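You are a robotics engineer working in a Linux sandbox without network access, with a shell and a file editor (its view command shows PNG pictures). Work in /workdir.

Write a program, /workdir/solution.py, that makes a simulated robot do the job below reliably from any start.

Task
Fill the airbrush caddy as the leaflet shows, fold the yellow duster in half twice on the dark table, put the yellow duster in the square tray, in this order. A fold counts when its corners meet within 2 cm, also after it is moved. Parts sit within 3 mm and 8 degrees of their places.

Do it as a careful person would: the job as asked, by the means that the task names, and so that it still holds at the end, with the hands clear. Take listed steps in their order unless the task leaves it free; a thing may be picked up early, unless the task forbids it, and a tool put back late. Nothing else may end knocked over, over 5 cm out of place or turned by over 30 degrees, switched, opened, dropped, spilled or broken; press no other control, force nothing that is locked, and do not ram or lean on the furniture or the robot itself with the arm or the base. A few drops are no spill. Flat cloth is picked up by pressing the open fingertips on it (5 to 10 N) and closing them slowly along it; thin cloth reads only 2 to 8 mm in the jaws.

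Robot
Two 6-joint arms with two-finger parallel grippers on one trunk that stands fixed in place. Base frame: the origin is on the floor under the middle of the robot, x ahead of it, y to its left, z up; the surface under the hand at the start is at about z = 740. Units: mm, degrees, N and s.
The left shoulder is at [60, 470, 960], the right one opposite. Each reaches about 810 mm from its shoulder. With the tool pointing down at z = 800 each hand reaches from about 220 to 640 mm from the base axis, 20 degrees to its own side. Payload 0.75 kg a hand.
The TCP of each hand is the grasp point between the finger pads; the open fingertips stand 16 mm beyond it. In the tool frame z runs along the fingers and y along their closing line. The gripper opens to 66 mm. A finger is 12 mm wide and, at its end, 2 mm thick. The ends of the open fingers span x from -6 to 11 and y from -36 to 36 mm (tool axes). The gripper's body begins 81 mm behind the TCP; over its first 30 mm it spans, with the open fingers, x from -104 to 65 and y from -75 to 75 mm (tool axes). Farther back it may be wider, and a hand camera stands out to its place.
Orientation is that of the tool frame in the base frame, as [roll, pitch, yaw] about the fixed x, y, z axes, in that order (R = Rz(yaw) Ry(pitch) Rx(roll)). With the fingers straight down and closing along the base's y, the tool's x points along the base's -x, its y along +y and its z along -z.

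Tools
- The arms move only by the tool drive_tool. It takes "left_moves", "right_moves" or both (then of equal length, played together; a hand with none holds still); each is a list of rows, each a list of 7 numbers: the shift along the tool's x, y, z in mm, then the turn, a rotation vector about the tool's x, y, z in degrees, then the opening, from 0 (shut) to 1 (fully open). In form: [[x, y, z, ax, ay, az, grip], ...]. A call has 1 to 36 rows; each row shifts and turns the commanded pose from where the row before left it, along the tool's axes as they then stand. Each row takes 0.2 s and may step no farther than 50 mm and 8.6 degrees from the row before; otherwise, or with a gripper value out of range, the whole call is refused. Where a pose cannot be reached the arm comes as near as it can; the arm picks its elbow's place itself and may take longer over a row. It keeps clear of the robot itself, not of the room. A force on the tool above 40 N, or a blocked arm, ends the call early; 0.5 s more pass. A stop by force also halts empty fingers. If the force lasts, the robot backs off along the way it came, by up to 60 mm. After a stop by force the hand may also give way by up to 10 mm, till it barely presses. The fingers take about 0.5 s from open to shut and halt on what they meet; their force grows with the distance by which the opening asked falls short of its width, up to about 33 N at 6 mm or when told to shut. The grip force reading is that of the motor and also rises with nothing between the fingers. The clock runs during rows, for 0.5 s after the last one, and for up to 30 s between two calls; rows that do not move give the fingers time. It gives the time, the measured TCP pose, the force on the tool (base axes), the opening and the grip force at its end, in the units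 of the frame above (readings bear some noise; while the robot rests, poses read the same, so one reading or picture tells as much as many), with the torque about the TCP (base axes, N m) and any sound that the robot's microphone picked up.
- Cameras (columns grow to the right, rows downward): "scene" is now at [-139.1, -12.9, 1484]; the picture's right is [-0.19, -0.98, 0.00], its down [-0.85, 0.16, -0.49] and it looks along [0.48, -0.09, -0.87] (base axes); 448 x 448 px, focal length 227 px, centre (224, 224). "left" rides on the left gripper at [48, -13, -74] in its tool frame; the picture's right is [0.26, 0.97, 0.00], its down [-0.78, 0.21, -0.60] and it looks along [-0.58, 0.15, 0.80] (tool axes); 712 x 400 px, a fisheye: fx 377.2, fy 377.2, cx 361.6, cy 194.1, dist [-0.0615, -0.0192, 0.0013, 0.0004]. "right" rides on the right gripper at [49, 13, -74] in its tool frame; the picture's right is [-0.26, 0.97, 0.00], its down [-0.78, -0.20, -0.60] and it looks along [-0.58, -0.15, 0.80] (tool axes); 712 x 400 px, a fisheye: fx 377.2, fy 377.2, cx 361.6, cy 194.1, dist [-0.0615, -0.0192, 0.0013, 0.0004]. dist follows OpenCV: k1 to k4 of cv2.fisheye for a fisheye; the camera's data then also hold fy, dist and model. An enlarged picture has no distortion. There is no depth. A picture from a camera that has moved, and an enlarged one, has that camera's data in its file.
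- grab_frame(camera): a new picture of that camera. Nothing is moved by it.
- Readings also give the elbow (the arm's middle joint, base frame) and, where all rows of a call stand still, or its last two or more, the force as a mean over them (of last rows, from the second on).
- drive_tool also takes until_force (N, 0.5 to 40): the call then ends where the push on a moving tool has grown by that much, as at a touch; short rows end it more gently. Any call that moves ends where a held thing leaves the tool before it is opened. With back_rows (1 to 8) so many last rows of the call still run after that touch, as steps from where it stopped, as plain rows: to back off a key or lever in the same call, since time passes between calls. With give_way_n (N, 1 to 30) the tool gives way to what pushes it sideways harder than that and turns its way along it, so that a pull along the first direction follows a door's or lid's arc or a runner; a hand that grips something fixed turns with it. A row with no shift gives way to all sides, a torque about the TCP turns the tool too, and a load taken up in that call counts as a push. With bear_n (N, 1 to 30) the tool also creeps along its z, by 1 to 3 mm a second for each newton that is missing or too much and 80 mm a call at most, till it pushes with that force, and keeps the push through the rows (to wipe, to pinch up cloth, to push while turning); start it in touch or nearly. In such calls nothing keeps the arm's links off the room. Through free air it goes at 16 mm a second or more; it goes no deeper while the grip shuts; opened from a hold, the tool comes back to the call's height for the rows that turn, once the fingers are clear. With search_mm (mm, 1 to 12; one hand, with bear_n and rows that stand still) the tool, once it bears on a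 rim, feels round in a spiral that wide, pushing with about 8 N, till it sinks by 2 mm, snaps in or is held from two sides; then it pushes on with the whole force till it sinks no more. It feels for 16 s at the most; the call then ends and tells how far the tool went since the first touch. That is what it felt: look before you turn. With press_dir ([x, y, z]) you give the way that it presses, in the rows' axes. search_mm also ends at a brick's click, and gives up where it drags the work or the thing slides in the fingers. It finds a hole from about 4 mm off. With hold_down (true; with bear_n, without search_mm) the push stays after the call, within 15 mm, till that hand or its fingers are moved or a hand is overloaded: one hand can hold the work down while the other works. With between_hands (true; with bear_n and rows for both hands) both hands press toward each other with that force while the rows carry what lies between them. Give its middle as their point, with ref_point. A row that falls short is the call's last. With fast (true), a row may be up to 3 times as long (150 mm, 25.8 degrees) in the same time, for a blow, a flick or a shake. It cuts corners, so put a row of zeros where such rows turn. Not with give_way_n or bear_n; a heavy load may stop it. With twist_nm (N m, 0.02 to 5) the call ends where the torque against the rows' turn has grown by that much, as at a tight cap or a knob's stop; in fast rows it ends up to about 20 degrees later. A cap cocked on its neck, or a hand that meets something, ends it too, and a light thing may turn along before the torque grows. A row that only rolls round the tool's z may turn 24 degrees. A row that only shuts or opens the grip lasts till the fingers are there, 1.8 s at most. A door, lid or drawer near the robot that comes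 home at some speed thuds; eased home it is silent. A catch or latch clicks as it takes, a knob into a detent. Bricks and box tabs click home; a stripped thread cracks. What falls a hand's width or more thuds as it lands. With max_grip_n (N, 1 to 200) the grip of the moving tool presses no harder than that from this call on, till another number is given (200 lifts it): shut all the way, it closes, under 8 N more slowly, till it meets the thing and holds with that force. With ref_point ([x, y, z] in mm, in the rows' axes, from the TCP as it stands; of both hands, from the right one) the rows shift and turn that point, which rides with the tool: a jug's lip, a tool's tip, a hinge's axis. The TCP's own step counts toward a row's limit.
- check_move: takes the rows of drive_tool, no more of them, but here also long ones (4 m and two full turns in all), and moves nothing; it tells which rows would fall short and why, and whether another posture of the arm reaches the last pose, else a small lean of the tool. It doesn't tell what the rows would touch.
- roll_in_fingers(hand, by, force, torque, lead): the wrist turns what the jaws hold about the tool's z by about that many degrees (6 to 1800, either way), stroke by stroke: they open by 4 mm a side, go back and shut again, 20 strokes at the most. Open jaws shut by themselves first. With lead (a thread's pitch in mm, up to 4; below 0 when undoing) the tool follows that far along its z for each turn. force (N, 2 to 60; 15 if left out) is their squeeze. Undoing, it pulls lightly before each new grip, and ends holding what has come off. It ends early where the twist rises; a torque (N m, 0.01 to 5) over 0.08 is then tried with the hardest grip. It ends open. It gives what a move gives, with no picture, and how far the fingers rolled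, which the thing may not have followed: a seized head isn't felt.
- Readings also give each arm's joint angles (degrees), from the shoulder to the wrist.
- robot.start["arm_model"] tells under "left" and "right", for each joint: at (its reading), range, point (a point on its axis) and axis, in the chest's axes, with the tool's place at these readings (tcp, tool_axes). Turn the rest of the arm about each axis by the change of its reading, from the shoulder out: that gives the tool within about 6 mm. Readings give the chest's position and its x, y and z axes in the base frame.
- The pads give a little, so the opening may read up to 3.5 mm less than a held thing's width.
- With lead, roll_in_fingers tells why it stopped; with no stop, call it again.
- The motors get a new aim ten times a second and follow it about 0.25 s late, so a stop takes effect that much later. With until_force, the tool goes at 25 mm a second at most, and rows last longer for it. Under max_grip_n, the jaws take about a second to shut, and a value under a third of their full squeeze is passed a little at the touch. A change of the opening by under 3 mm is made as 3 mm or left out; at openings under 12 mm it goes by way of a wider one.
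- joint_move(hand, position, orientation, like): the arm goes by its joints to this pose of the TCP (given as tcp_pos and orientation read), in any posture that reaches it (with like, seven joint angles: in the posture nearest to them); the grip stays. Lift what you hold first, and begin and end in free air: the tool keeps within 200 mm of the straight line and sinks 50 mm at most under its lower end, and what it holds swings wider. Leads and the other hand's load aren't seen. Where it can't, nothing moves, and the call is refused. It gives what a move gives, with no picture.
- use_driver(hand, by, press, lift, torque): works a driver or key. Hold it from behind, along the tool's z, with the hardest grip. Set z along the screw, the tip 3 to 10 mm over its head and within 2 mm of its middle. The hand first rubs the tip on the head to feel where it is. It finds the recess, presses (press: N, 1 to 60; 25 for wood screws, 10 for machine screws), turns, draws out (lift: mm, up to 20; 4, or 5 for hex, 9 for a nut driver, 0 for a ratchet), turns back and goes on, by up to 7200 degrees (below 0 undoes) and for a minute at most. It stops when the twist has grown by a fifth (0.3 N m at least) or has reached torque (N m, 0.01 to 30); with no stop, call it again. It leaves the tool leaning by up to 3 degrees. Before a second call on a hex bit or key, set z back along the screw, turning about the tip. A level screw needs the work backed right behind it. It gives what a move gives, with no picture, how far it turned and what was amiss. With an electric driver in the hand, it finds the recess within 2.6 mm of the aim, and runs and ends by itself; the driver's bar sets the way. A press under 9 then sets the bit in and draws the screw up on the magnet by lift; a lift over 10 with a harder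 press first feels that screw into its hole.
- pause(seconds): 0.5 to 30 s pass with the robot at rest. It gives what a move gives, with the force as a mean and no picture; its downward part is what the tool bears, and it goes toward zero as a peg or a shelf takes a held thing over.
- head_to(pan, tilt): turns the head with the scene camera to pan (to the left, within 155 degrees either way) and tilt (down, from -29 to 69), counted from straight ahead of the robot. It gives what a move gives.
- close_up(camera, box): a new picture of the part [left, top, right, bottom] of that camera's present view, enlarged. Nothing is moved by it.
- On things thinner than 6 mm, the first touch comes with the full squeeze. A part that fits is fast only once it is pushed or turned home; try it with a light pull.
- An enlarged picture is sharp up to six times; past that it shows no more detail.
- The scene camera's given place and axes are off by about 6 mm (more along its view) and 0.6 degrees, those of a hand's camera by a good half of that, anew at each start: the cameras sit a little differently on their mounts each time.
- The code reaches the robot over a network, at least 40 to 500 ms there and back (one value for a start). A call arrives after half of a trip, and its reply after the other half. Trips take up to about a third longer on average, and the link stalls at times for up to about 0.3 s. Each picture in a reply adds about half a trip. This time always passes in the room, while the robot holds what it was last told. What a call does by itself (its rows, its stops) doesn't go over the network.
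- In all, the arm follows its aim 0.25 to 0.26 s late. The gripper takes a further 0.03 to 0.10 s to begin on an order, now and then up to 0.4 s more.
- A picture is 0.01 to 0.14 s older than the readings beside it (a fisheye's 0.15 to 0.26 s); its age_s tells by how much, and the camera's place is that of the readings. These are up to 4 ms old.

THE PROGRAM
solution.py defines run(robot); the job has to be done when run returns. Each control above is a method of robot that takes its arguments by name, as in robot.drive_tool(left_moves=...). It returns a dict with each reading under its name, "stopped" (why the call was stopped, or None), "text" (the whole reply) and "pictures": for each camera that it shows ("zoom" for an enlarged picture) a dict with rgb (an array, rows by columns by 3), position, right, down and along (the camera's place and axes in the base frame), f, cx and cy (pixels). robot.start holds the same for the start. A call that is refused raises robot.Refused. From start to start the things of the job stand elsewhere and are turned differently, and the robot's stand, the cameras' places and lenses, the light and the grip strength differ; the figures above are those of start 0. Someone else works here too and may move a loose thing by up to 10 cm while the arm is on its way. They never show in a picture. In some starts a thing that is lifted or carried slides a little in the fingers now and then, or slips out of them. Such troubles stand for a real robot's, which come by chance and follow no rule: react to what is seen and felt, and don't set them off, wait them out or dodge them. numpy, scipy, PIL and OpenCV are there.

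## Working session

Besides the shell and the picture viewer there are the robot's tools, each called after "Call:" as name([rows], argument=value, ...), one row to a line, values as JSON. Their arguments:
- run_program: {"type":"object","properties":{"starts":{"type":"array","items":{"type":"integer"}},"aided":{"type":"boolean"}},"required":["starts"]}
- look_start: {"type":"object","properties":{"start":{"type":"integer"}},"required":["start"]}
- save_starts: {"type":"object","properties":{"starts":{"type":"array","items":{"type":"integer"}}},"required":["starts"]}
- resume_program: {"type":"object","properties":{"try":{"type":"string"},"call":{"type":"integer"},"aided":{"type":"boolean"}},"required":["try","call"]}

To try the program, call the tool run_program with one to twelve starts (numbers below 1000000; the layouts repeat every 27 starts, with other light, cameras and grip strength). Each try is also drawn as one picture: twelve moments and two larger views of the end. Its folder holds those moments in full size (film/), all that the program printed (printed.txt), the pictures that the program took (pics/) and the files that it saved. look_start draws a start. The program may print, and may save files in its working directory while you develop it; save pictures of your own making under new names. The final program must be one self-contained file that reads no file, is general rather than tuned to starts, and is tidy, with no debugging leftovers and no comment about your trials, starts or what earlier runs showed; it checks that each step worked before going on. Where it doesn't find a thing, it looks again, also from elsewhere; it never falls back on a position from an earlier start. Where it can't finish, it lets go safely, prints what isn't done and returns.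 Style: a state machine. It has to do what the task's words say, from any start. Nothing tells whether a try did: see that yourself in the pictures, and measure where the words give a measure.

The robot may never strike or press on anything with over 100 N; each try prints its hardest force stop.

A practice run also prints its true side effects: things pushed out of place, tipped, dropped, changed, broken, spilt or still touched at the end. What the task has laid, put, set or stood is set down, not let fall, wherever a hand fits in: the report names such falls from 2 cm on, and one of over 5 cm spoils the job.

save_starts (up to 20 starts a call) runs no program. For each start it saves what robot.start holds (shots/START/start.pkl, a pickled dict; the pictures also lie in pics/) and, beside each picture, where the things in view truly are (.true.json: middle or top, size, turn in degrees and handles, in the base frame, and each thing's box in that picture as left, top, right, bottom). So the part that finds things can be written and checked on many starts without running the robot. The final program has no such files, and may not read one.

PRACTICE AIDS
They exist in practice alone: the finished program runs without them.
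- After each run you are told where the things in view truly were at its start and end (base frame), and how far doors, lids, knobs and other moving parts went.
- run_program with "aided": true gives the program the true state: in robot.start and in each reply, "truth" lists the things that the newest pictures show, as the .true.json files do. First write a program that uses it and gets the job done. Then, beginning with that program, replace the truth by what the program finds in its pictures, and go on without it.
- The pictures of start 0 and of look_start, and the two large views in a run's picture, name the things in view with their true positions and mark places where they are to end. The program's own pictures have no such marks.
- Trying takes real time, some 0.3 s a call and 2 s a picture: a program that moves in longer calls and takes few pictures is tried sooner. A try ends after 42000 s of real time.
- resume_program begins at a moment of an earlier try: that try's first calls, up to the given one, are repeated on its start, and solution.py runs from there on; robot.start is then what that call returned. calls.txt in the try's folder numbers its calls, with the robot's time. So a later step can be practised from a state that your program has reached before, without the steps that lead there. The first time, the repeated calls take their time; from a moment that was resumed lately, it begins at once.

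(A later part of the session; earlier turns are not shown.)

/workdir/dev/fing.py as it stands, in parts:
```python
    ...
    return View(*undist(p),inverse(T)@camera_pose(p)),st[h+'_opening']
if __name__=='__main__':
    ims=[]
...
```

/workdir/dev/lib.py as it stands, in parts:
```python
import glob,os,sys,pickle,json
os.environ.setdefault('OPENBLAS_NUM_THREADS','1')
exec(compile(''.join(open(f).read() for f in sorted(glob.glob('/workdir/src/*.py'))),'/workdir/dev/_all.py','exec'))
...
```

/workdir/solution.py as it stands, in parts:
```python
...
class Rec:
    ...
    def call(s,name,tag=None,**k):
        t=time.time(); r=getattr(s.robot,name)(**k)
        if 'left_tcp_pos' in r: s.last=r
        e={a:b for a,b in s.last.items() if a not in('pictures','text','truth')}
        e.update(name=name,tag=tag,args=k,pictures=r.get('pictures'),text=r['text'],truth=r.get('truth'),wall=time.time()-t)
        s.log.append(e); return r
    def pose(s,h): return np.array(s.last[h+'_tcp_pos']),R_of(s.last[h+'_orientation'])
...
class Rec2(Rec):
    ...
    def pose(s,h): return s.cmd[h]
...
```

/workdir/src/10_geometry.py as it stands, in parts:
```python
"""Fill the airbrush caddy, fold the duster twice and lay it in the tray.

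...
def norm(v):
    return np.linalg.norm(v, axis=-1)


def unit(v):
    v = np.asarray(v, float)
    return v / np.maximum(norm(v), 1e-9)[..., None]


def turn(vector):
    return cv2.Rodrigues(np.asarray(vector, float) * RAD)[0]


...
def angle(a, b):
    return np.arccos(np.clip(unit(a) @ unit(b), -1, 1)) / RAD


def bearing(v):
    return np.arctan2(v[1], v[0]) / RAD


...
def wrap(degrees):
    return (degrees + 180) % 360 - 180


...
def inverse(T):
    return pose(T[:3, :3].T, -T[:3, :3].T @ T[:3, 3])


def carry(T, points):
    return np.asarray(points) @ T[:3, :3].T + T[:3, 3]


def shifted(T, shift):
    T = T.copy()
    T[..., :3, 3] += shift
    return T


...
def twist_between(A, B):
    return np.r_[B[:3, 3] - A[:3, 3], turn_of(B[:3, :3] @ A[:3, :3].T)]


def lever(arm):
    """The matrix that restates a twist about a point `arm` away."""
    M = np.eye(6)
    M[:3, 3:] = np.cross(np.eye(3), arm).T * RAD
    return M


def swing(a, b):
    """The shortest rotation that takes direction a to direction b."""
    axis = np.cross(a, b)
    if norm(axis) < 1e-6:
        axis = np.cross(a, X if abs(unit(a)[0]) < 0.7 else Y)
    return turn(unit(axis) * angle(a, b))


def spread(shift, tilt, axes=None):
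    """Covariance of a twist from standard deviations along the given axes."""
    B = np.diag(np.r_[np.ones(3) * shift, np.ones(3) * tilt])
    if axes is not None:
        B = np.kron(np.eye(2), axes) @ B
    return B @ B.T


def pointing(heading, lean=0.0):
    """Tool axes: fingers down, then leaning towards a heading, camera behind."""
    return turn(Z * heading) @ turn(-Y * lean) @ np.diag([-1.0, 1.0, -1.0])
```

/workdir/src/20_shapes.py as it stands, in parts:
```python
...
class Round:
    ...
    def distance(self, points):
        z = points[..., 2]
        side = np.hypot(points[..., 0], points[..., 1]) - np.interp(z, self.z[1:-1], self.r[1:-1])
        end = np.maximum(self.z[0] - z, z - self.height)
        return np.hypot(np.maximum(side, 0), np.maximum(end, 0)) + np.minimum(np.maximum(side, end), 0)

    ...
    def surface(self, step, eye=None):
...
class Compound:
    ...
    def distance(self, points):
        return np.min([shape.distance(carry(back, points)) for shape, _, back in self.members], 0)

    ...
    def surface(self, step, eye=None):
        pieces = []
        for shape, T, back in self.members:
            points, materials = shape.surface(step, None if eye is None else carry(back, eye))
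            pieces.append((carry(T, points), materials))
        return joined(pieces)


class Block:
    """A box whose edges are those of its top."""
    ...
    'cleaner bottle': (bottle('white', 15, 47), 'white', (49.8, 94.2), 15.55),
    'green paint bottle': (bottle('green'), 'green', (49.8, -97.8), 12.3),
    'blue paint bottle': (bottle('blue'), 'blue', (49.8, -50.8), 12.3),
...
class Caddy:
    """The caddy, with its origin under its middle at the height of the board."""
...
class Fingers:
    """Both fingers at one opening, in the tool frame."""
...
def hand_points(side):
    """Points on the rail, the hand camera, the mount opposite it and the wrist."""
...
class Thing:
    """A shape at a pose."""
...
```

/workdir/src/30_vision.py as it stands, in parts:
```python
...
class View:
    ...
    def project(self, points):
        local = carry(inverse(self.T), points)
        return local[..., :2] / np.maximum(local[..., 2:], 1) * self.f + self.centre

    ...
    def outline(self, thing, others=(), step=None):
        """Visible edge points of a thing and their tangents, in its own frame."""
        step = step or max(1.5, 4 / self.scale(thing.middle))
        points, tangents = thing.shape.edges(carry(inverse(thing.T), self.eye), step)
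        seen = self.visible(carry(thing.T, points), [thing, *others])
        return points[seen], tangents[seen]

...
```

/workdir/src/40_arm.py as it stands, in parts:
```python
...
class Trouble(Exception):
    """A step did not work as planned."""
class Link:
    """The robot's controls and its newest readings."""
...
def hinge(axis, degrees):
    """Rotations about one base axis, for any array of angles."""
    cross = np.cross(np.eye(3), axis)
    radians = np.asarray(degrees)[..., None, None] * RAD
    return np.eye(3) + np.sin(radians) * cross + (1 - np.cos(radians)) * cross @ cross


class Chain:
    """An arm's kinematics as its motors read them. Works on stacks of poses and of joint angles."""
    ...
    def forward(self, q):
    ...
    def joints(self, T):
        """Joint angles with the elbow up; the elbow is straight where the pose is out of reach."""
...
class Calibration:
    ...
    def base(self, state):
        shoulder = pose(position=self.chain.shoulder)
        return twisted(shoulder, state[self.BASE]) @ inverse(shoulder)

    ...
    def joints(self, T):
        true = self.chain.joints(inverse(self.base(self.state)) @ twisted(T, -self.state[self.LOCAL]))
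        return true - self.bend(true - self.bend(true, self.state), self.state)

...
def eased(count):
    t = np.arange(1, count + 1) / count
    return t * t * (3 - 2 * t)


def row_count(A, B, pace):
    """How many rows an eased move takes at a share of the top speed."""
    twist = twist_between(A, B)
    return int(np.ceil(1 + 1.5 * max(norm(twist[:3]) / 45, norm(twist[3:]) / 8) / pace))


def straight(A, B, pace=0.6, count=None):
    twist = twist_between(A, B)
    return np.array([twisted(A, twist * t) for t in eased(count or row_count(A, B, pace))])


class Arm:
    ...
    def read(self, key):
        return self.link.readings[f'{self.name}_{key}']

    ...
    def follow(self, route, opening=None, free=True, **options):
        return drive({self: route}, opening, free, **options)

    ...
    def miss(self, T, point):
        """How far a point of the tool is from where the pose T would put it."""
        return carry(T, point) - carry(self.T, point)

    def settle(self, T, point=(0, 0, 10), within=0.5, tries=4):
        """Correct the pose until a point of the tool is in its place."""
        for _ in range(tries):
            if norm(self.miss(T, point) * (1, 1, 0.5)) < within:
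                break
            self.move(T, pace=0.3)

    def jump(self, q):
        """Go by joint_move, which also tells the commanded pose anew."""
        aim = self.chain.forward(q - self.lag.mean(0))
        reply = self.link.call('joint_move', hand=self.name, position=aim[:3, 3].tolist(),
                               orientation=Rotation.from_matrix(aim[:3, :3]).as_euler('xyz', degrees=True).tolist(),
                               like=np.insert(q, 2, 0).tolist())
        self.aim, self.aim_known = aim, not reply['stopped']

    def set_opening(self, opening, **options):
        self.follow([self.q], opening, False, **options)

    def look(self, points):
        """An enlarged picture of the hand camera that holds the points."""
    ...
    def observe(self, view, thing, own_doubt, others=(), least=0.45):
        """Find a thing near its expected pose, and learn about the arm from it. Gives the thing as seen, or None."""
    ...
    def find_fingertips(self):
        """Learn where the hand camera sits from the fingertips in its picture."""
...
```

```bash
cd /workdir && cat > src/50_plan.py <<'E'


# ---------------------------------------------------------------- planning

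class World:
    """What is known of the table and the things on it."""

    def __init__(self, caddy):
        self.caddy = Thing('caddy', CADDY, caddy)
        self.board = Thing('board', BOARD, caddy @ BOARD_FROM_CADDY)
        self.parts, self.duster, self.tray = {}, None, None
        self.floors = [Thing('table', Block((-2000, -2000, 0), (2000, 2000, TABLE_Z)), np.eye(4)), self.board, self.caddy]
        # The hands stay off the wall behind the caddy, the leaflet stand beside it and the robot's own base.
        self.walls = [Thing('wall', Block((175, -2000, -10), (900, 2000, 900)), caddy),
                      Thing('leaflet', Block((18, -560, -10), (200, -158, 220)), caddy),
                      Thing('robot', Block((-500, -2000, 0), (160, 2000, 840)), np.eye(4))]

    def place(self, name):
        """The pose of a part when it is in the caddy."""
        if name == 'airbrush':
            return self.caddy.T @ Caddy.GROOVE
        return self.caddy.T @ pose(position=(*KIT[name][2], Caddy.FLOOR))

    def error(self, part):
        """Distance and angle of a part from its place."""
        goal = self.place(part.name)
        turned = norm(twist_between(goal, part.T)[3:]) if part.name == 'airbrush' else angle(part.T[:3, 2], goal[:3, 2])
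        return norm(part.middle - part.at(goal).middle), turned

    def others(self, name=None):
        return [part for part in self.parts.values() if part.name != name]

    def clearance(self, poses, cloud, skip=None):
        """Least distance of a cloud in the tool frame from everything, for each pose.
        The fingertips may come three times as near to what things stand on."""
        points = (cloud @ np.swapaxes(poses[:, :3, :3], 1, 2) + poses[:, None, :3, 3]).reshape(-1, 3)
        gap = np.full(len(points), 40.0)
        low = np.flatnonzero(points[:, 2] < TABLE_Z + 130)
        for thing in self.floors:
            gap[low] = np.minimum(gap[low], thing.distance(points[low]))
        gap *= np.tile(np.where(abs(cloud[:, 2] - Fingers.TIP + 4) < 7, 3, 1), len(poses))
        for thing in self.others(skip):
            near = low[((points[low] - thing.middle) ** 2).sum(1) < (thing.shape.reach + 30) ** 2]
            gap[near] = np.minimum(gap[near], thing.distance(points[near]))
        for thing in self.walls:
            gap = np.minimum(gap, thing.distance(points) - 4)
        return gap.reshape(len(poses), -1).min(1)

    def free_spots(self, skip):
        """Roomy places on the board, or failing that on the duster, to put a part down for a new grip."""
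        grid = np.stack(np.meshgrid(np.arange(-140, 0, 20), np.arange(-120, 121, 20), 0), -1).reshape(-1, 3)
        spots = [(point, 0) for point in carry(self.board.T, grid)]
        if self.duster is not None:
            middle = self.duster.mean(0)
            spots += [(middle + (x, y, 0), 3) for x in range(-90, 91, 30) for y in range(-90, 91, 30)]
        points = np.array([point for point, _ in spots])
        room = np.min([thing.distance(points + 15 * Z) for thing in self.others(skip) + [self.caddy]], 0)
        chosen = []
        for index in np.argsort([extra * 30 - min(gap, 70) for gap, (_, extra) in zip(room, spots)]):
            if room[index] > 32 and all(norm(points[index] - other) > 75 for other, _ in chosen):
                chosen.append(spots[index])
        return chosen


PLAY = 8.0      # how much wider than a part the fingers open
PAD = np.array([3.5, 0, Fingers.TIP - 4])       # the point of the pads that a part's axis runs through


def hand_cloud(arm, opening):
    return np.vstack([Fingers(opening).points(), hand_points(arm.side)])


class Holds:
    """The ways to hold a part: tool poses in its frame, widths and costs."""

    def __init__(self, shape):
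        if shape is AIRBRUSH:
            leans, rolls = range(40, 141, 10), range(0, 360, 10)
            grips = [(BARREL_AXIS, 6.45, height, extra) for height, extra in ((-14, 0), (-2, 0.3), (-30, 1.5), (36, 2))]
            grips.append((VALVE_AXIS, 6.35, 19, 2.5))
            options = [(grip, roll, side * lean) for grip in grips[:4] for roll in rolls for lean in leans for side in (1, -1)]
            options += [(grips[4], roll, lean) for roll in (0, 180) for lean in range(-180, 180, 10)]
            self.spins = np.eye(4)[None]
        else:
            shoulder = shape.z[shape.r > shape.radius - 0.3].max()
            grips = [(np.eye(4), shape.radius, shoulder - below, extra) for below, extra in ((8, 0), (4, 0.5), (14, 0.3))]
            if shape.height > shoulder + 15:
                grips.append((np.eye(4), 8.2, shoulder + 10, 3))
            leans = (0, 8, 16, 24, 32, 38, 43, 47, 51, 55, 60, 67, 78, 90)
            options = [(grip, 0, lean) for grip in grips for lean in sorted({*leans, *np.negative(leans)})]
            self.spins = np.array([pose(turn(Z * spin)) for spin in range(0, 360, 10)])
        T = np.array([axis @ pose(pointing(roll, lean), Z * height) @ pose(position=-PAD)
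                      for (axis, _, height, _), roll, lean in options])
        width, cost = np.array([(2 * grip[1], grip[3]) for grip, _, _ in options]).T
        clouds = {w: np.vstack([Fingers(w + PLAY).points(), hand_points(1), hand_points(-1)]) for w in set(width)}
        free = np.array([shape.distance(carry(tool, clouds[w])).min() > 2 for tool, w in zip(T, width)])
        self.T, self.width, self.cost = T[free], width[free], cost[free]


def posture_cost(arm, poses):
    """How awkward tool poses are for the arm; infinite where it can't take them."""
    q = arm.calibration.joints(poses)
    margin = arm.margin(q)
    cost = (np.maximum(1 - margin / (20, 6, 10, 40, 14, 14), 0) ** 2).sum(-1) * 3
    cost += (q[..., 3] / 110) ** 2 + (q[..., 5] / 170) ** 2
    return np.where(margin.min(-1) > 0, cost, np.inf)


def best_tools(world, arm, part, holds, wanted, needs_view):
    """For each wanted hold of a part at its pose: the least cost and the tool pose that has it."""
    poses = part.T @ holds.spins[:, None] @ holds.T[None]
    lean = np.arccos(np.clip(-poses[..., 2, 2], -1, 1)) / RAD
    camera_dip = -np.arcsin(np.clip(poses[..., 2, 0], -1, 1)) / RAD
    askew = np.arcsin(np.clip(abs(poses[..., 2, 1]), 0, 1)) / RAD
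    cost = (lean / 40) ** 2 + (askew / 8) ** 2 + needs_view * np.minimum(np.maximum(camera_dip - 12, 0) / 8, 3) ** 2
    cost[(lean > 62) | (askew > 40) | ~wanted] = np.inf
    open_ = np.isfinite(cost)
    cost[open_] += posture_cost(arm, poses[open_]) + 0.3 * posture_cost(arm, shifted(poses[open_], Z * 85))
    for width in set(holds.width):
        open_ = np.isfinite(cost) & (holds.width == width)
        if open_.any():
            gap = world.clearance(poses[open_], hand_cloud(arm, width + PLAY), part.name)
            cost[open_] += np.where(gap > 2.5, np.maximum(10 - gap, 0) ** 2 / 8, np.inf)
    best, columns = cost.argmin(0), np.arange(len(holds.T))
    return cost[best, columns], poses[best, columns]


class Move:
    """One arm takes a part with one hold from where it is to a goal."""

    def __init__(self, cost, arm, part, width, pick, goal, place, final):
        self.cost, self.arm, self.part, self.width = cost, arm, part, width
        self.pick, self.goal, self.place, self.final = pick, goal, place, final


class Planner:
    """Chooses the next move for a part: into its place, or to a spot from where that is easier."""
    DETOUR = 7.0

    def __init__(self, world, arms):
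        self.world, self.arms, self.holds = world, arms, {}
        self.random = np.random.default_rng(0)

    def resting_poses(self, part, spot):
        """Poses in which a part may be left at a spot, each with a cost."""
        if part.shape is AIRBRUSH:
            return [(pose(turn(Z * heading), spot + Z * 6.45), 0) for heading in (50, 90, 130)]
        return [(pose(position=spot), 0)]

    def next_move(self, part, failures):
        world = self.world
        if part.name not in self.holds:
            self.holds[part.name] = Holds(part.shape)
        holds = self.holds[part.name]
        every = np.ones(len(holds.T), bool)
        hold_cost = holds.cost + self.random.uniform(0, 1.5 * failures, len(holds.T))
        goal = world.place(part.name)
        picks = {arm: best_tools(world, arm, part, holds, every, True) for arm in self.arms}
        places = {arm: best_tools(world, arm, part.at(goal), holds, every, True) for arm in self.arms}

        def cheapest(arm, target, placing, extra, final):
            total = picks[arm][0] + placing[0] + hold_cost + extra + (arm is not self.arms[0])
            k = total.argmin()
            return Move(total[k], arm, part, holds.width[k], picks[arm][1][k], target, placing[1][k], final)

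        best = min((cheapest(arm, goal, places[arm], 0, True) for arm in self.arms), key=lambda move: move.cost)
        floor = self.DETOUR + min(cost.min() for cost, _ in picks.values()) + min(cost.min() for cost, _ in places.values())
        for spot, spot_cost in world.free_spots(part.name):
            for rest, rest_cost in self.resting_poses(part, spot):
                if floor + spot_cost + rest_cost + 1 > best.cost:
                    continue
                onward = min((best_tools(world, arm, part.at(rest), holds, np.isfinite(places[arm][0]), True)[0]
                              + places[arm][0] + holds.cost).min() for arm in self.arms)
                for arm in self.arms:
                    placing = best_tools(world, arm, part.at(rest), holds, picks[arm][0] < picks[arm][0].min() + 12, False)
                    move = cheapest(arm, rest, placing, self.DETOUR + spot_cost + rest_cost + onward, False)
                    best = min(best, move, key=lambda move: move.cost)
        if not np.isfinite(best.cost):
            raise Trouble(f'no way to take the {part.name}')
        return best


def raised(T, height):
    return shifted(T, Z * np.maximum(height - T[..., 2, 3], 0)[..., None])


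def travel_route(world, arm, goal, opening, margin=12):
    """Up, across and down to a pose, as low as there is room for the hand and its load."""
    cloud = hand_cloud(arm, max(arm.opening, opening))
    if arm.held:
        cloud = np.vstack([cloud, carry(arm.held.T, arm.held.shape.surface(9)[0])])
    start = arm.T
    for height in np.arange(min(start[2, 3], goal[2, 3]), 1150, 15):
        a, b = raised(start, height), raised(goal, height)
        qa, qb = arm.calibration.joints(a), arm.calibration.joints(b)
        count = max(row_count(a, b, 0.9), int(abs(qb - qa).max() / 5.5) + 2)
        across = raised(arm.calibration.tool(qa + (qb - qa) * eased(count)[:, None]), height)
        fine = raised(arm.calibration.tool(qa + (qb - qa) * np.linspace(0, 1, 3 * count)[:, None]), height)
        reachable = arm.margin(arm.calibration.joints(across)).min() > -1.4
        if reachable and world.clearance(fine, cloud, arm.held and arm.held.name).min() > margin:
            up = straight(start, a, 0.45) if a[2, 3] > start[2, 3] + 0.5 else np.zeros((0, 4, 4))
            down = straight(b, goal) if b[2, 3] > goal[2, 3] + 0.5 else np.zeros((0, 4, 4))
            return arm.route(np.concatenate([up, across, down])), len(up)
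    raise Trouble('no free way for the hand')


def travel(world, arm, goal, opening=None, margin=12):
    """Go to a pose over everything; the fingers take their new opening on the way across."""
    now = arm.grip * arm.WIDEST
    opening = now if opening is None else opening
    route, rising = travel_route(world, arm, goal, opening, margin)
    if not arm.aim_known:
        if rising:
            arm.follow(route[:rising], free=False)
        arm.jump(route[rising - 1] if rising else arm.q)
        route, rising = route[rising:], 0
    arm.follow(route, np.where(np.arange(len(route)) < rising, now, opening))


def clear_above(world, arm, T, cloud, skip=None, least=25):
    """The lowest pose straight above T where a cloud has room."""
    poses = shifted(np.tile(T, (14, 1, 1)), np.outer(least + 8 * np.arange(14), Z))
    return poses[np.argmax(np.r_[world.clearance(poses, cloud, skip)[:-1] > 14, True])]


def viewpoint(world, arm, target, distance, heading, lean=0, room=50):
    """A tool pose from which the hand camera sees a target, as near to the wished one as the arm allows."""
    options = np.array(list(itertools.product(range(-180, 180, 15), range(-50, 51, 10), (1, 1.25, 1.6, 2.1))))
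    poses = np.tile(np.eye(4), (len(options), 1, 1))
    poses[:, :3, :3] = hinge(Z, options[:, 0]) @ hinge(-Y, options[:, 1]) @ pointing(0)
    sight = unit((-0.36, 0.12 * arm.side, 0.93)) * distance * options[:, 2:] + arm.calibration.mount[:3, 3]
    poses[:, :3, 3] = target - (poses[:, :3, :3] @ sight[..., None])[..., 0]
    cost = (posture_cost(arm, poses) + (wrap(options[:, 0] - heading) / 30) ** 2 + ((options[:, 1] - lean) / 20) ** 2
            + 6 * (options[:, 2] - 1))
    cost[poses[:, 2, 3] < TABLE_Z + 95 + room] = np.inf
    order = np.argsort(cost)[:min(300, np.isfinite(cost).sum())]
    if len(order):
        order = order[world.clearance(poses[order], hand_cloud(arm, arm.WIDEST)) > min(room, 35)]
    if not len(order):
        raise Trouble('no pose to look from')
    return poses[order[0]]
E
cat > src/60_parts.py <<'E'


# ------------------------------------------------------- handling the parts

FIXED = spread(0.15, 0.08)      # how well the caddy's pose is known


def corners_of(thing, margin):
    """Points round a thing, to frame a picture."""
    points = carry(thing.T, thing.shape.surface(12)[0])
    return np.concatenate([points + step * margin for step in (X, -X, Y, -Y)])


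def park(world, arm):
    """Take a hand out to its side, where it hides nothing."""
    if not arm.parked:
        goal = pose(pointing(0), (330, 540 * arm.side, 1050))
        if world is None:
            arm.jump(arm.chain.joints(goal))
        else:
            travel(world, arm, goal, arm.WIDEST)
        arm.parked = True


def calibrate(world, arm):
    """Learn how the hand truly lies from views of the caddy and of the fingertips."""
    target = carry(world.caddy.T, (10, 0, Caddy.TOP))
    frame = carry(world.caddy.T, list(itertools.product((-110, 110), (-150, 150), (15,))))
    ahead = bearing(target - arm.chain.shoulder)
    views, fingertips = 0, False
    for heading, lean in ((0, 10), (50, 10), (-155, -25), (-40, 20), (20, 0), (0, 25)):
        travel(world, arm, viewpoint(world, arm, target, 250, ahead + heading, lean, 50 if views else 80),
               arm.WIDEST, 20 if views else 35)
        fingertips = fingertips or arm.find_fingertips()
        views += arm.observe(arm.look(frame), world.caddy, FIXED, world.others()) is not None
        note('calibrate', arm.name, views, fingertips, arm.calibration.state)  # dev
        if views >= 3 and fingertips:
            break
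    if not views:
        raise Trouble(f'the {arm.name} hand does not see the caddy')
    arm.calibrated = True


def matching_tool(tool, held, goal):
    """The tool pose nearest to `tool` that puts a held part at a goal pose."""
    if held.shape is AIRBRUSH:
        return goal @ inverse(held.T)
    rotation = swing(tool[:3, :3] @ held.T[:3, 2], goal[:3, 2]) @ tool[:3, :3]
    return pose(rotation, goal[:3, 3] - rotation @ held.T[:3, 3])


class Handler:
    """Carries out one move of a part."""
    SQUEEZE = 20

    def __init__(self, world, move):
        self.world, self.move, self.arm, self.name = world, move, move.arm, move.part.name
        self.opening = move.width + PLAY

    def sight(self, expected, doubt, margin=14):
        """Look at the part where it is expected, and note where it is."""
        arm, world = self.arm, self.world
        seen = arm.observe(arm.look(corners_of(expected, margin)), expected, doubt,
                           world.others(self.name) + [world.caddy])
        if seen is None:
            raise Trouble(f'the {self.name} is not where it was expected')
        world.parts[self.name] = seen
        return seen

    def take(self):
        arm, world, part = self.arm, self.world, self.move.part
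        held = part.at(inverse(self.move.pick) @ part.T)
        tool, wide = self.move.pick, min(self.opening + 24, arm.WIDEST)
        travel(world, arm, clear_above(world, arm, tool, hand_cloud(arm, wide), least=45), wide)
        part = self.sight(part, spread([2.5, 2.5, 1], [2, 2, 3]))
        tool = matching_tool(tool, held, part.T)
        arm.move(shifted(tool, Z * 22), self.opening)
        arm.settle(shifted(tool, Z * 22), within=1.5)
        part = self.sight(part, spread(0.8, 1.5), 8)
        tool = matching_tool(tool, held, part.T)
        arm.move(tool, pace=0.3)
        arm.settle(tool, within=0.7)
        note('at grasp', arm.miss(tool, PAD))  # dev
        held = part.at(inverse(arm.T) @ part.T)
        arm.follow([arm.q] * 5, 0, False, max_grip_n=self.SQUEEZE)
        note('closed', arm.opening, self.move.width, arm.read('grasp_force'))  # dev
        if abs(arm.opening + 1 - self.move.width) > 3.5:
            arm.set_opening(self.opening)
            raise Trouble(f'the fingers did not close on the {self.name}')
        arm.held = held.at(shifted(held.T, -Y * held.middle[1])) if held.shape is not AIRBRUSH else held
        del world.parts[self.name]

    def inspect(self, doubt):
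        """Measure, in one picture, the caddy and how the part sits in the fingers."""
        arm, world = self.arm, self.world
        load = arm.held.at(arm.T @ arm.held.T)
        frame = corners_of(load, 6)
        if self.move.final:
            frame = np.vstack([frame, self.move.goal[:3, 3] + [(x, y, 12) for x in (-42, 42) for y in (-55, 55)]])
        view = arm.look(frame)
        if self.move.final:
            arm.observe(view, world.caddy, FIXED, world.others() + [load], least=0.35)
        load = arm.held.at(arm.T @ arm.held.T)
        pad = lever(load.T[:3, 3] - carry(arm.T, PAD))
        found = search(load, view, pad @ spread(np.multiply((1, 0.4, 1), doubt), np.multiply((0.6, 2.5, 0.6), doubt),
                                                arm.T[:3, :3]) @ pad.T, world.others() + [world.caddy])
        note('in hand', twist_between(arm.held.T, inverse(arm.T) @ found.T), round(found.found, 2), arm.opening)  # dev
        if found.found < 0.35:
            raise Trouble(f'the {self.name} is not seen in the fingers')
        arm.held = load.at(inverse(arm.T) @ found.T)

    def tool_at(self, height):
        """The tool pose that holds the part this high over its goal."""
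        return shifted(matching_tool(self.move.place, self.arm.held, self.move.goal), Z * height)

    def height(self):
        return (self.arm.T @ self.arm.held.T)[2, 3] - self.move.goal[2, 3]

    def bring(self):
        arm, world = self.arm, self.world
        cloud = np.vstack([hand_cloud(arm, self.move.width), carry(arm.held.T, arm.held.shape.surface(9)[0])])
        travel(world, arm, clear_above(world, arm, self.tool_at(0), cloud))
        self.inspect(2)

    def seat(self):
        """Line the part up over its hole or groove and lower it to the bottom."""
        arm = self.arm
        depth = (Caddy.SHELF if self.name == 'airbrush' else Caddy.TOP) - Caddy.FLOOR
        for attempt in range(5):
            arm.move(self.tool_at(depth + 5), pace=0.4)
            self.inspect(0.7)
            foot = arm.held.T[:3, 3]
            arm.move(self.tool_at(depth + 2), pace=0.3)
            arm.settle(self.tool_at(depth + 2), foot, 0.35)
            note('over hole', arm.miss(self.tool_at(depth + 2), foot))  # dev
            arm.move(self.tool_at(max(depth - 6, -1)), pace=0.1, free=False)
            note('entered', self.height(), arm.miss(self.tool_at(0), foot), arm.read('wrist_force'))  # dev
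            if self.height() < depth - 2.5:
                arm.move(self.tool_at(-2), pace=0.15, free=False)
                note('bottom', self.height(), arm.miss(self.tool_at(0), foot), arm.read('wrist_force'))  # dev
                if self.height() < 2.5:
                    return
        raise Trouble(f'the {self.name} does not go into its place')

    def set_down(self):
        """Lower the part until it stands."""
        arm = self.arm
        arm.move(self.tool_at(6), pace=0.4)
        arm.settle(self.tool_at(6), arm.held.T[:3, 3], 1.5)
        for below in (1.5, 3, 5):
            arm.move(self.tool_at(-below), pace=0.1, free=False)
            note('set down', below, self.height())  # dev
            if self.height() > 1.2 - below:
                break

    def release(self):
        arm, world = self.arm, self.world
        expected = arm.held.at(self.move.goal)
        arm.follow([arm.q] * 3, np.linspace(self.move.width, self.opening, 3), False)
        arm.held, world.parts[self.name] = None, expected
        arm.move(clear_above(world, arm, arm.T, hand_cloud(arm, self.opening), least=30), pace=0.25)
        return expected
E
mkdir -p dev/drv && cat > dev/hooks.py <<'E'


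# ======================================================== dev hooks
import pickle, time, os
np.set_printoptions(linewidth=200, suppress=True, precision=2)
_LOG = []
_state = {'n': 0, 'calls': 0, 'pics': 0, 't': 0}
def note(*a):
    with open('notes.txt', 'a') as f:
        print(f"[{_state['calls']} {_state['t']:.0f}s]", *[np.round(x, 2) if isinstance(x, (np.ndarray, float, list)) else x for x in a], file=f)
def _overlay(view, thing, T, others, tag):
    im = (255 * (view.rgb[:, :, ::-1] / 255) ** .75).astype('u1').copy()
    for TT, col in ((thing.T, (255, 255, 0)), (T, (255, 0, 255))):
        p, _ = view.outline(thing.at(TT), others)
        for u, v in view.project(carry(TT, p))[::1 if TT is T else 3] - .5: cv2.circle(im, (int(u * 16), int(v * 16)), 18, col, -1, cv2.LINE_AA, 4)
    _state['n'] += 1; os.makedirs('ov', exist_ok=True); name = f"{_state['calls']:03d}_{_state['n']:03d}"
    cv2.putText(im, name + ' ' + tag, (5, 22), 0, .7, (0, 255, 0), 2); cv2.imwrite(f'ov/{name}.jpg', im)
_search = search
def search(thing, view, doubt, others=()):
    f = _search(thing, view, doubt, others)
    note('  search', thing.name, twist_between(thing.T, f.T), round(f.found, 2), f.count)
    _overlay(view, thing, f.T, others, f'{thing.name} {f.found:.2f}')
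    return f
_call = Link.call
def _logged(self, control, **k):
    r = _call(self, control, **k); _state['calls'] += 1; _state['t'] = r.get('time_s', _state['t'])
    if r.get('stopped'): note('STOPPED', r['stopped'])
    if control == 'drive_tool' and ('reach' in r['text'] or 'short' in r['text'] or 'heard' in r['text'] or 'sound' in r['text']): note('TEXT', r['text'][:300].replace('\n', ' '))
    with open('calls.pkl', 'ab') as f: pickle.dump((control, k, dict(r)), f)
    return r
Link.call = _logged
def truth_things(reply):
    t = reply.get('truth') or []
    return {x['name']: x for x in (t['things'] if isinstance(t, dict) else t)}
E
cat > dev/drv/aided1.py <<'E'
def run(robot):
    pickle.dump(dict(robot.start), open('start.pkl', 'wb'))
    link = Link(robot); left, right = Arm(link, 'left'), Arm(link, 'right')
    for arm in (left, right): park(None, arm)
    link.call('head_to', pan=12, tilt=51)
    r = link.call('grab_frame', camera='scene'); th = truth_things(r); w = int(round(448 * r['pictures']['scene']['f'] / 1200))
    for j in range(2):
        for i in range(3):
            x = 224 - 3 * w // 2 + i * w; y = 224 - w + j * w
            th.update(truth_things(link.call('close_up', camera='scene', box=[x, y, x + w, y + w])))
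    d = np.array(th['yellow duster']['centre'])
    world = World(pose(position=(d[0] + 130, d[1] + 314, 750))); world.duster = np.array(th['yellow duster']['corners'])
    todo = []
    for n in ['airbrush', *KIT]:
        t = th[n]; c = np.array(t['centre'])
        if n == 'airbrush':
            R = turn(Z * (t['yaw'] + 180)); world.parts[n] = Thing(n, AIRBRUSH, pose(R, c - R[:, 1] * 12.5 + Z * .4))
        else: world.parts[n] = Thing(n, KIT[n][0], pose(None, c - Z * KIT[n][0].height / 2))
        if t['tilt'] < 6: todo.append(n)
    calibrate(world, left)
    planner = Planner(world, [left, right])
    for n in todo[:NPARTS]:
        for k in range(3):
            try:
                t0 = time.process_time(); m = planner.next_move(world.parts[n], k)
                note('PLAN', n, m.arm.name, m.final, m.cost, m.width, m.pick[:3, 2], m.arm.calibration.joints(m.pick), m.arm.calibration.joints(m.place), time.process_time() - t0)
                for a in (left, right):
                    if a is not m.arm: park(world, a)
                if not m.arm.calibrated: calibrate(world, m.arm)
                h = Handler(world, m); h.take(); h.bring()
                h.seat() if m.final else h.set_down()
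                e = h.release(); s = h.sight(e, spread(1.5, 2)); note('RESULT', n, world.error(s))
                if m.final: break
            except Trouble as t:
                note('TROUBLE', t); print(n, t)
                if m.arm.held: return
                break
NPARTS = 5
E
cat > dev/build.py <<'E'
import glob,sys,re
src=''.join(open(f).read() for f in sorted(glob.glob('/workdir/src/*.py')))
if len(sys.argv)>1:
    src+=open('/workdir/dev/hooks.py').read()+''.join(open(f'/workdir/dev/drv/{a}.py').read() for a in sys.argv[1:])
else:
    src=''.join(l for l in src.splitlines(True) if not l.rstrip().endswith('# dev'))
compile(src,'solution.py','exec'); open('/workdir/solution.py','w').write(src); print(len(src.splitlines()),'lines')
E
python dev/build.py aided1
```

```text
1420 lines
```

```bash
cd /workdir && cat > dev/fake.py <<'E'
import pickle,json,sys,os,time
os.environ.setdefault('OPENBLAS_NUM_THREADS','1')
os.makedirs('/tmp/fake',exist_ok=True); os.chdir('/tmp/fake'); open('notes.txt','w')
G={}; exec(compile(open('/workdir/solution.py').read(),'/workdir/solution.py','exec'),G); globals().update(G)
class Fake:
    class Refused(Exception): pass
    def __init__(s,n):
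        s.start=pickle.load(open(f'/workdir/shots/{n}/start.pkl','rb')); s.r={k:v for k,v in s.start.items() if k!='pictures'}; s.aim={}; s.t=0; s.width=10; s.pics=0
        s.truth=[t for c in('scene','left','right') for t in json.load(open(f'/workdir/shots/{n}/pics/000_{c}.true.json'))['things']]
    def put(s,h,T):
        c=Chain(1 if h=='left' else -1); s.aim[h]=T; q=c.joints(T); assert abs(c.forward(q)-T).max()<8,('reach',q)
        old=np.delete(s.r[h+'_joint angles'],2); w=np.array([.3,.7,.5,.25,.15,.35]); b=np.array([0,1.2,.5,0,0,0])
        s.r[h+'_joint angles']=np.insert(np.clip(old,q+b-w,q+b+w),2,0)
    def rep(s,**k): return dict(s.r,stopped=None,text='',time_s=s.t,truth=s.truth,**k)
    def joint_move(s,hand,position,orientation,like=None): s.t+=2; s.put(hand,pose(Rotation.from_euler('xyz',orientation,degrees=True).as_matrix(),position)); return s.rep()
    def head_to(s,**k): return s.rep()
    def grab_frame(s,camera): return s.rep(pictures=s.start['pictures'])
    def close_up(s,camera,box): s.pics+=1; s.t+=.5; return s.rep(pictures={'zoom':dict(s.start['pictures'][camera],rgb=np.zeros((712,712,3),'u1'),cx=356,cy=356)})
    def drive_tool(s,**k):
        for h in('left','right'):
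            rows=k.get(h+'_moves',[]); assert len(rows)<=36
            for r in rows:
                assert norm(r[:3])<=50 and norm(r[3:6])<=8.6
                s.put(h,s.aim[h]@pose(turn(r[3:6]),r[:3])); s.r[h+'_opening']=r[6]*66 or s.width
        s.t+=.2*max(len(k.get(h+'_moves',[])) for h in('left','right'))+.8
        return s.rep()
G['search']=lambda thing,view,doubt,others=():Fit(thing.T,np.eye(6)*50,1.,100)
G['pickle']=type('P',(),{'dump':lambda *a:0})
init=Handler.__init__
def hi(s,w,m): init(s,w,m); s.arm.link.robot.width=m.width
Handler.__init__=hi
if __name__=='__main__':
    G['NPARTS']=12
    for n in sys.argv[1:]:
        f=Fake(int(n)); t=time.time(); G['run'](f); print(n,'sim',round(f.t),'pics',f.pics,'cpu',round(time.time()-t))
E
python dev/fake.py 18 && grep -E "PLAN|TROUBLE" /tmp/fake/notes.txt; head -30 /tmp/fake/notes.txt | cut -c1-150
```

```text
airbrush no way to take the airbrush
[13 11s] calibrate left 1 True [0. 0. 0. 0. 0. 0. 0. 0. 0. 0. 0. 0. 0. 0. 0. 0. 0. 0. 0. 0. 0. 0. 0. 0. 0. 0. 0. 0. 0. 0.]
[15 15s] calibrate left 2 True [0. 0. 0. 0. 0. 0. 0. 0. 0. 0. 0. 0. 0. 0. 0. 0. 0. 0. 0. 0. 0. 0. 0. 0. 0. 0. 0. 0. 0. 0.]
[18 25s] calibrate left 3 True [0. 0. 0. 0. 0. 0. 0. 0. 0. 0. 0. 0. 0. 0. 0. 0. 0. 0. 0. 0. 0. 0. 0. 0. 0. 0. 0. 0. 0. 0.]
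[18 25s] TROUBLE no way to take the airbrushTraceback (most recent call last):
  File "/workdir/solution.py", line 1407, in run
    t0 = time.process_time(); m = planner.next_move(world.parts[n], k)
                                  ~~~~~~~~~~~~~~~~~^^^^^^^^^^^^^^^^^^^
  File "/workdir/solution.py", line 1124, in next_move
    raise Trouble(f'no way to take the {part.name}')
Trouble: no way to take the airbrush

During handling of the above exception, another exception occurred:

Traceback (most recent call last):
  File "/workdir/dev/fake.py", line 35, in <module>
    f=Fake(int(n)); t=time.time(); G['run'](f); print(n,'sim',round(f.t),'pics',f.pics,'cpu',round(time.time()-t))
                                   ~~~~~~~~^^^
  File "/workdir/solution.py", line 1418, in run
    if m.arm.held: return
       ^
UnboundLocalError: cannot access local variable 'm' where it is not associated with a value
```

```bash
cd /workdir && python - <<'E'
s=open('src/50_plan.py').read()
s=s.replace("PAD = np.array([3.5, 0, Fingers.TIP - 4])       # the point of the pads that a part's axis runs through",
"PAD = np.array([3.5, 0, Fingers.TIP - 3.7])     # the point of the pads that a part's axis runs through\nOVER_GROOVE = 3.7       # the fingertips are on the caddy before the airbrush is at the bottom of its groove")
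s=s.replace("        goal = world.place(part.name)\n        picks","        goal = shifted(world.place(part.name), Z * OVER_GROOVE * (part.shape is AIRBRUSH))\n        picks")
open('src/50_plan.py','w').write(s)
s=open('src/60_parts.py').read()
s=s.replace('''        """Line the part up over its hole or groove and lower it to the bottom."""
        arm = self.arm
        depth = (Caddy.SHELF if self.name == 'airbrush' else Caddy.TOP) - Caddy.FLOOR
''','''        """Line the part up over its hole and lower it to the bottom."""
        arm, depth = self.arm, Caddy.TOP - Caddy.FLOOR
''').replace("self.tool_at(max(depth - 6, -1))","self.tool_at(depth - 6)")
s=s.replace('''        arm.settle(self.tool_at(6), arm.held.T[:3, 3], 1.5)
''','''        if self.move.final:
            self.inspect(0.7)
        arm.settle(self.tool_at(4), arm.held.T[:3, 3], 0.4 if self.move.final else 1.5)
''')
s=s.replace("        expected = arm.held.at(self.move.goal)\n","        expected = arm.held.at(world.place(self.name) if self.move.final else self.move.goal)\n")
open('src/60_parts.py','w').write(s)
s=open('dev/drv/aided1.py').read()
s=s.replace("h.seat() if m.final else","h.seat() if m.final and n != 'airbrush' else").replace("if m.arm.held: return","if left.held or right.held: return")
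open('dev/drv/aided1.py','w').write(s)
E
wc -l src/*; python dev/build.py aided1; python dev/fake.py 18 && grep -E "PLAN|TROUBLE" /tmp/fake/notes.txt; sed -n 5,30p /tmp/fake/notes.txt | cut -c1-150
```

```text
  112 src/10_geometry.py
  272 src/20_shapes.py
  246 src/30_vision.py
  315 src/40_arm.py
  242 src/50_plan.py
  163 src/60_parts.py
 1350 total
1422 lines
nozzle pot no free way for the hand
18 sim 190 pics 37 cpu 6
[18 25s] PLAN airbrush left True 1.72 12.9 [ 0. -0. -1.] [ 30.3   19.16 129.19  -0.    31.65 -59.7 ] [ 17.73  38.79  86.97  -0.    54.24 -72.27] 0.51
[35 54s] PLAN moisture trap left True 0.0 21.0 [ 0.  0. -1.] [  7.76  25.97 109.02  -0.    45.01  -2.24] [12.9  42.58 75.15 -0.   62.27  2.9 ] 0.88
[51 79s] PLAN small colour cup left True 1.22 17.0 [ 0.  0. -1.] [32.24 45.54 73.94 -0.   60.53 52.24] [  8.77  42.16  78.47  -0.    59.37 -51.23] 0.8
[67 111s] PLAN large colour cup left True 0.5 26.0 [ 0.  0. -1.] [34.88 33.42 96.88 -0.   49.7   4.88] [ 3.53 41.3  79.49 -0.   59.21  3.53] 0.88
[83 140s] PLAN needle oil bottle left True 0.6 16.9 [-0.28  0.   -0.96] [ -3.35  18.95 126.16  -1.19  50.88  -2.47] [18.59 52.93 57.76 16.39 73.23 73.3 ] 0.75
[99 168s] PLAN nozzle pot left True 1.45 19.0 [ 0.26  0.09 -0.96] [  41.1    51.     65.68  -16.8    56.6  -110.43] [17.92 61.7  40.8   7.42 91.7  27.21] 0.66
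[106 190s] TROUBLE no free way for the hand
[23 34s] at grasp [-0.  0. -0.]
[24 36s] closed 12.9 12.9 0.0
[26 42s] in hand [0. 0. 0. 0. 0. 0.] 1.0 12.9
[28 44s] in hand [ 0.  0.  0.  0.  0. -0.] 1.0 12.9
[30 47s] set down 1.5 -1.5
[31 48s] set down 3 -3.0
[32 49s] set down 5 -5.0
[35 54s] RESULT airbrush (np.float64(1.7053025658242404e-13), np.float64(8.827812596100313e-32))
[35 54s] PLAN moisture trap left True 0.0 21.0 [ 0.  0. -1.] [  7.76  25.97 109.02  -0.    45.01  -2.24] [12.9  42.58 75.15 -0.   62.27  2.9 ] 0.88
[40 63s] at grasp [ 0. -0. -0.]
[41 64s] closed 21.0 21.0 0.0
[43 68s] in hand [ 0. -0.  0. -0. -0. -0.] 1.0 21.0
[45 70s] in hand [-0.  0. -0.  0. -0.  0.] 1.0 21.0
[46 72s] over hole [0. 0. 0.]
[47 74s] entered 6.0 [ 0.  0. -6.] [-0.2  0.  -1. ]
[48 75s] bottom -2.0 [-0.  0.  2.] [-0.2  0.  -1. ]
[51 79s] RESULT moisture trap (np.float64(1.6077746776921858e-13), np.float64(0.0))
[51 79s] PLAN small colour cup left True 1.22 17.0 [ 0.  0. -1.] [32.24 45.54 73.94 -0.   60.53 52.24] [  8.77  42.16  78.47  -0.    59.37 -51.23] 0.8
[56 90s] at grasp [ 0.  0. -0.]
[57 92s] closed 17.0 17.0 0.0
[59 100s] in hand [ 0. -0.  0. -0. -0. -0.] 1.0 17.0
[61 102s] in hand [-0.  0.  0.  0. -0. -0.] 1.0 17.0
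[62 104s] over hole [-0.  0. -0.]
[63 106s] entered 6.0 [ 0.  0. -6.] [-0.2  0.  -1. ]
[64 107s] bottom -2.0 [0. 0. 2.] [-0.2  0.  -1. ]
[67 111s] RESULT small colour cup (np.float64(1.7053025658242404e-13), np.float64(0.0))
```

```bash
cd /workdir && python - <<'E'
s=open('src/50_plan.py').read()
s=s.replace('''    def clearance(self, poses, cloud, skip=None):''','''    def clearance(self, poses, cloud, skip=None, off_walls=0):''')
s=s.replace("            gap = np.minimum(gap, thing.distance(points) - 4)\n","            gap[thing.distance(points) < off_walls] = -1\n")
s=s.replace("hand_cloud(arm, width + PLAY), part.name)","hand_cloud(arm, width + PLAY), part.name, 10)")
s=s.replace("Block((18, -560, -10), (200, -158, 220))","Block((14, -560, -10), (200, -155, 225))")
a=s.index("    start = arm.T\n    for height in"); b=s.index("def travel(world")
s=s[:a]+'''    start, calibration = arm.T, arm.calibration
    heights = np.arange(min(start[2, 3], goal[2, 3]), 1150, 15)
    for height, pull in sorted(itertools.product(heights, (0, 60, 130)), key=lambda way: way[0] + 0.7 * way[1]):
        a, b = raised(start, height), raised(goal, height)
        qa, qb = calibration.joints(a), calibration.joints(b)
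        if min(arm.margin(qa).min(), arm.margin(qb).min()) < -1.4:
            continue
        count = max(row_count(a, b, 0.9), int(abs(qb - qa).max() / 5.5) + 2, pull // 10)

        def across(share):
            poses = raised(calibration.tool(qa + (qb - qa) * share[:, None]), height)
            homeward = unit((arm.chain.shoulder - poses[:, :3, 3]) * (1, 1, 0))
            return shifted(poses, homeward * pull * np.sin(np.pi * share)[:, None])

        fine = across(np.linspace(0, 1, 3 * count))
        if arm.margin(calibration.joints(fine)).min() > -1.4 and world.clearance(fine, cloud).min() > margin:
            up = straight(start, a, 0.45) if a[2, 3] > start[2, 3] + 0.5 else fine[:0]
            down = straight(b, goal) if b[2, 3] > goal[2, 3] + 0.5 else fine[:0]
            return arm.route(np.concatenate([up, across(eased(count)), down])), len(up)
    raise Trouble('no free way for the hand')


'''+s[b:]
open('src/50_plan.py','w').write(s)
E
python dev/build.py aided1; for n in 18 12 13 9 16 24; do python dev/fake.py $n; grep -E "PLAN" /tmp/fake/notes.txt | cut -d[ -f2,3 | awk '{printf "%s | ", substr($0,index($0,"PLAN")+5)}' | sed 's/ paint bottle//g; s/left True//g; s/  */ /g'; echo; done
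```

```text
1429 lines
18 sim 382 pics 70 cpu 14
airbrush 1.72 12.9 [ 0. -0. -1.] | moisture trap 0.0 21.0 [ 0. 0. -1.] | small colour cup 1.67 17.0 [ 0. 0. -1.] | large colour cup 0.5 26.0 [ 0. 0. -1.] | needle oil bottle 0.6 16.9 [-0.28 0. -0.96] | nozzle pot 1.45 19.0 [ 0.26 0.09 -0.96] | brass hose coupler 0.05 14.0 [ 0. 0. -1.] | cleaner bottle 0.03 30.0 [ 0. 0. -1.] | green 0.69 24.0 [-0.27 0.05 -0.96] | blue 0.06 24.0 [ 0. 0. -1.] | yellow 0.03 24.0 [ 0. 0. -1.] | red 0.19 24.0 [-0. -0.14 -0.99] | 
12 sim 364 pics 70 cpu 14
airbrush 1.65 12.9 [ 0. -0. -1.] | moisture trap 0.46 21.0 [ 0.09 0.11 -0.99] | small colour cup 2.57 17.0 [ 0.09 -0.11 -0.99] | large colour cup 0.5 26.0 [ 0. 0. -1.] | needle oil bottle 0.64 16.9 [-0.28 0. -0.96] | nozzle pot 0.31 19.0 [ 0. 0. -1.] | brass hose coupler 0.03 14.0 [ 0. 0. -1.] | cleaner bottle 0.02 30.0 [ 0. 0. -1.] | green 0.88 24.0 [-0.24 0.14 -0.96] | blue 0.09 24.0 [ 0.14 -0.02 -0.99] | yellow 0.02 24.0 [ 0. 0. -1.] | red 0.03 24.0 [ 0. 0. -1.] | 
nozzle pot no way to take the nozzle pot
13 sim 361 pics 65 cpu 14
airbrush 1.69 12.9 [ 0. -0. -1.] | moisture trap 0.0 21.0 [ 0. 0. -1.] | small colour cup 0.92 17.0 [ 0. 0. -1.] | large colour cup 0.5 26.0 [ 0. 0. -1.] | needle oil bottle 0.84 16.9 [ 0.24 -0.14 -0.96] | brass hose coupler 0.04 14.0 [ 0. 0. -1.] | cleaner bottle 0.08 30.0 [ 0.12 -0.07 -0.99] | green 1.56 24.0 [-0.38 0.14 -0.91] | blue 2.27 24.0 [ 0.4 -0.07 -0.91] | yellow 0.98 24.0 [-0.28 0. -0.96] | red 0.09 24.0 [ 0.11 -0.09 -0.99] | 

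16 sim 434 pics 70 cpu 12
airbrush 2.7 12.9 [ 0. -0. -1.] | moisture trap 2.88 21.0 [ 0.18 -0.5 -0.85] | small colour cup 2.2 17.0 [ 0.09 -0.11 -0.99] | large colour cup 0.57 26.0 [ 0. 0. -1.] | needle oil bottle 2.19 16.9 [-0.46 0.26 -0.85] | nozzle pot 2.09 19.0 [-0.4 0.07 -0.91] | brass hose coupler 1.21 14.0 [ 0.26 -0.09 -0.96] | cleaner bottle 0.82 30.0 [ 0.18 -0.21 -0.96] | green 4.13 24.0 [-0.53 -0.31 -0.79] | blue 2.38 24.0 [-0.18 0.5 -0.85] | yellow 1.77 24.0 [-0.14 0.38 -0.91] | red 1.73 24.0 [-0.07 0.4 -0.91] | 
Traceback (most recent call last):
  File "/workdir/dev/fake.py", line 35, in <module>
    f=Fake(int(n)); t=time.time(); G['run'](f); print(n,'sim',round(f.t),'pics',f.pics,'cpu',round(time.time()-t))
                                   ~~~~~~~~^^^
  File "/workdir/solution.py", line 1406, in run
    t = th[n]; c = np.array(t['centre'])
        ~~^^^
KeyError: 'needle oil bottle'
Traceback (most recent call last):
  File "/workdir/dev/fake.py", line 35, in <module>
    f=Fake(int(n)); t=time.time(); G['run'](f); print(n,'sim',round(f.t),'pics',f.pics,'cpu',round(time.time()-t))
                                   ~~~~~~~~^^^
  File "/workdir/solution.py", line 1406, in run
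    t = th[n]; c = np.array(t['centre'])
        ~~^^^
KeyError: 'brass hose coupler'
```

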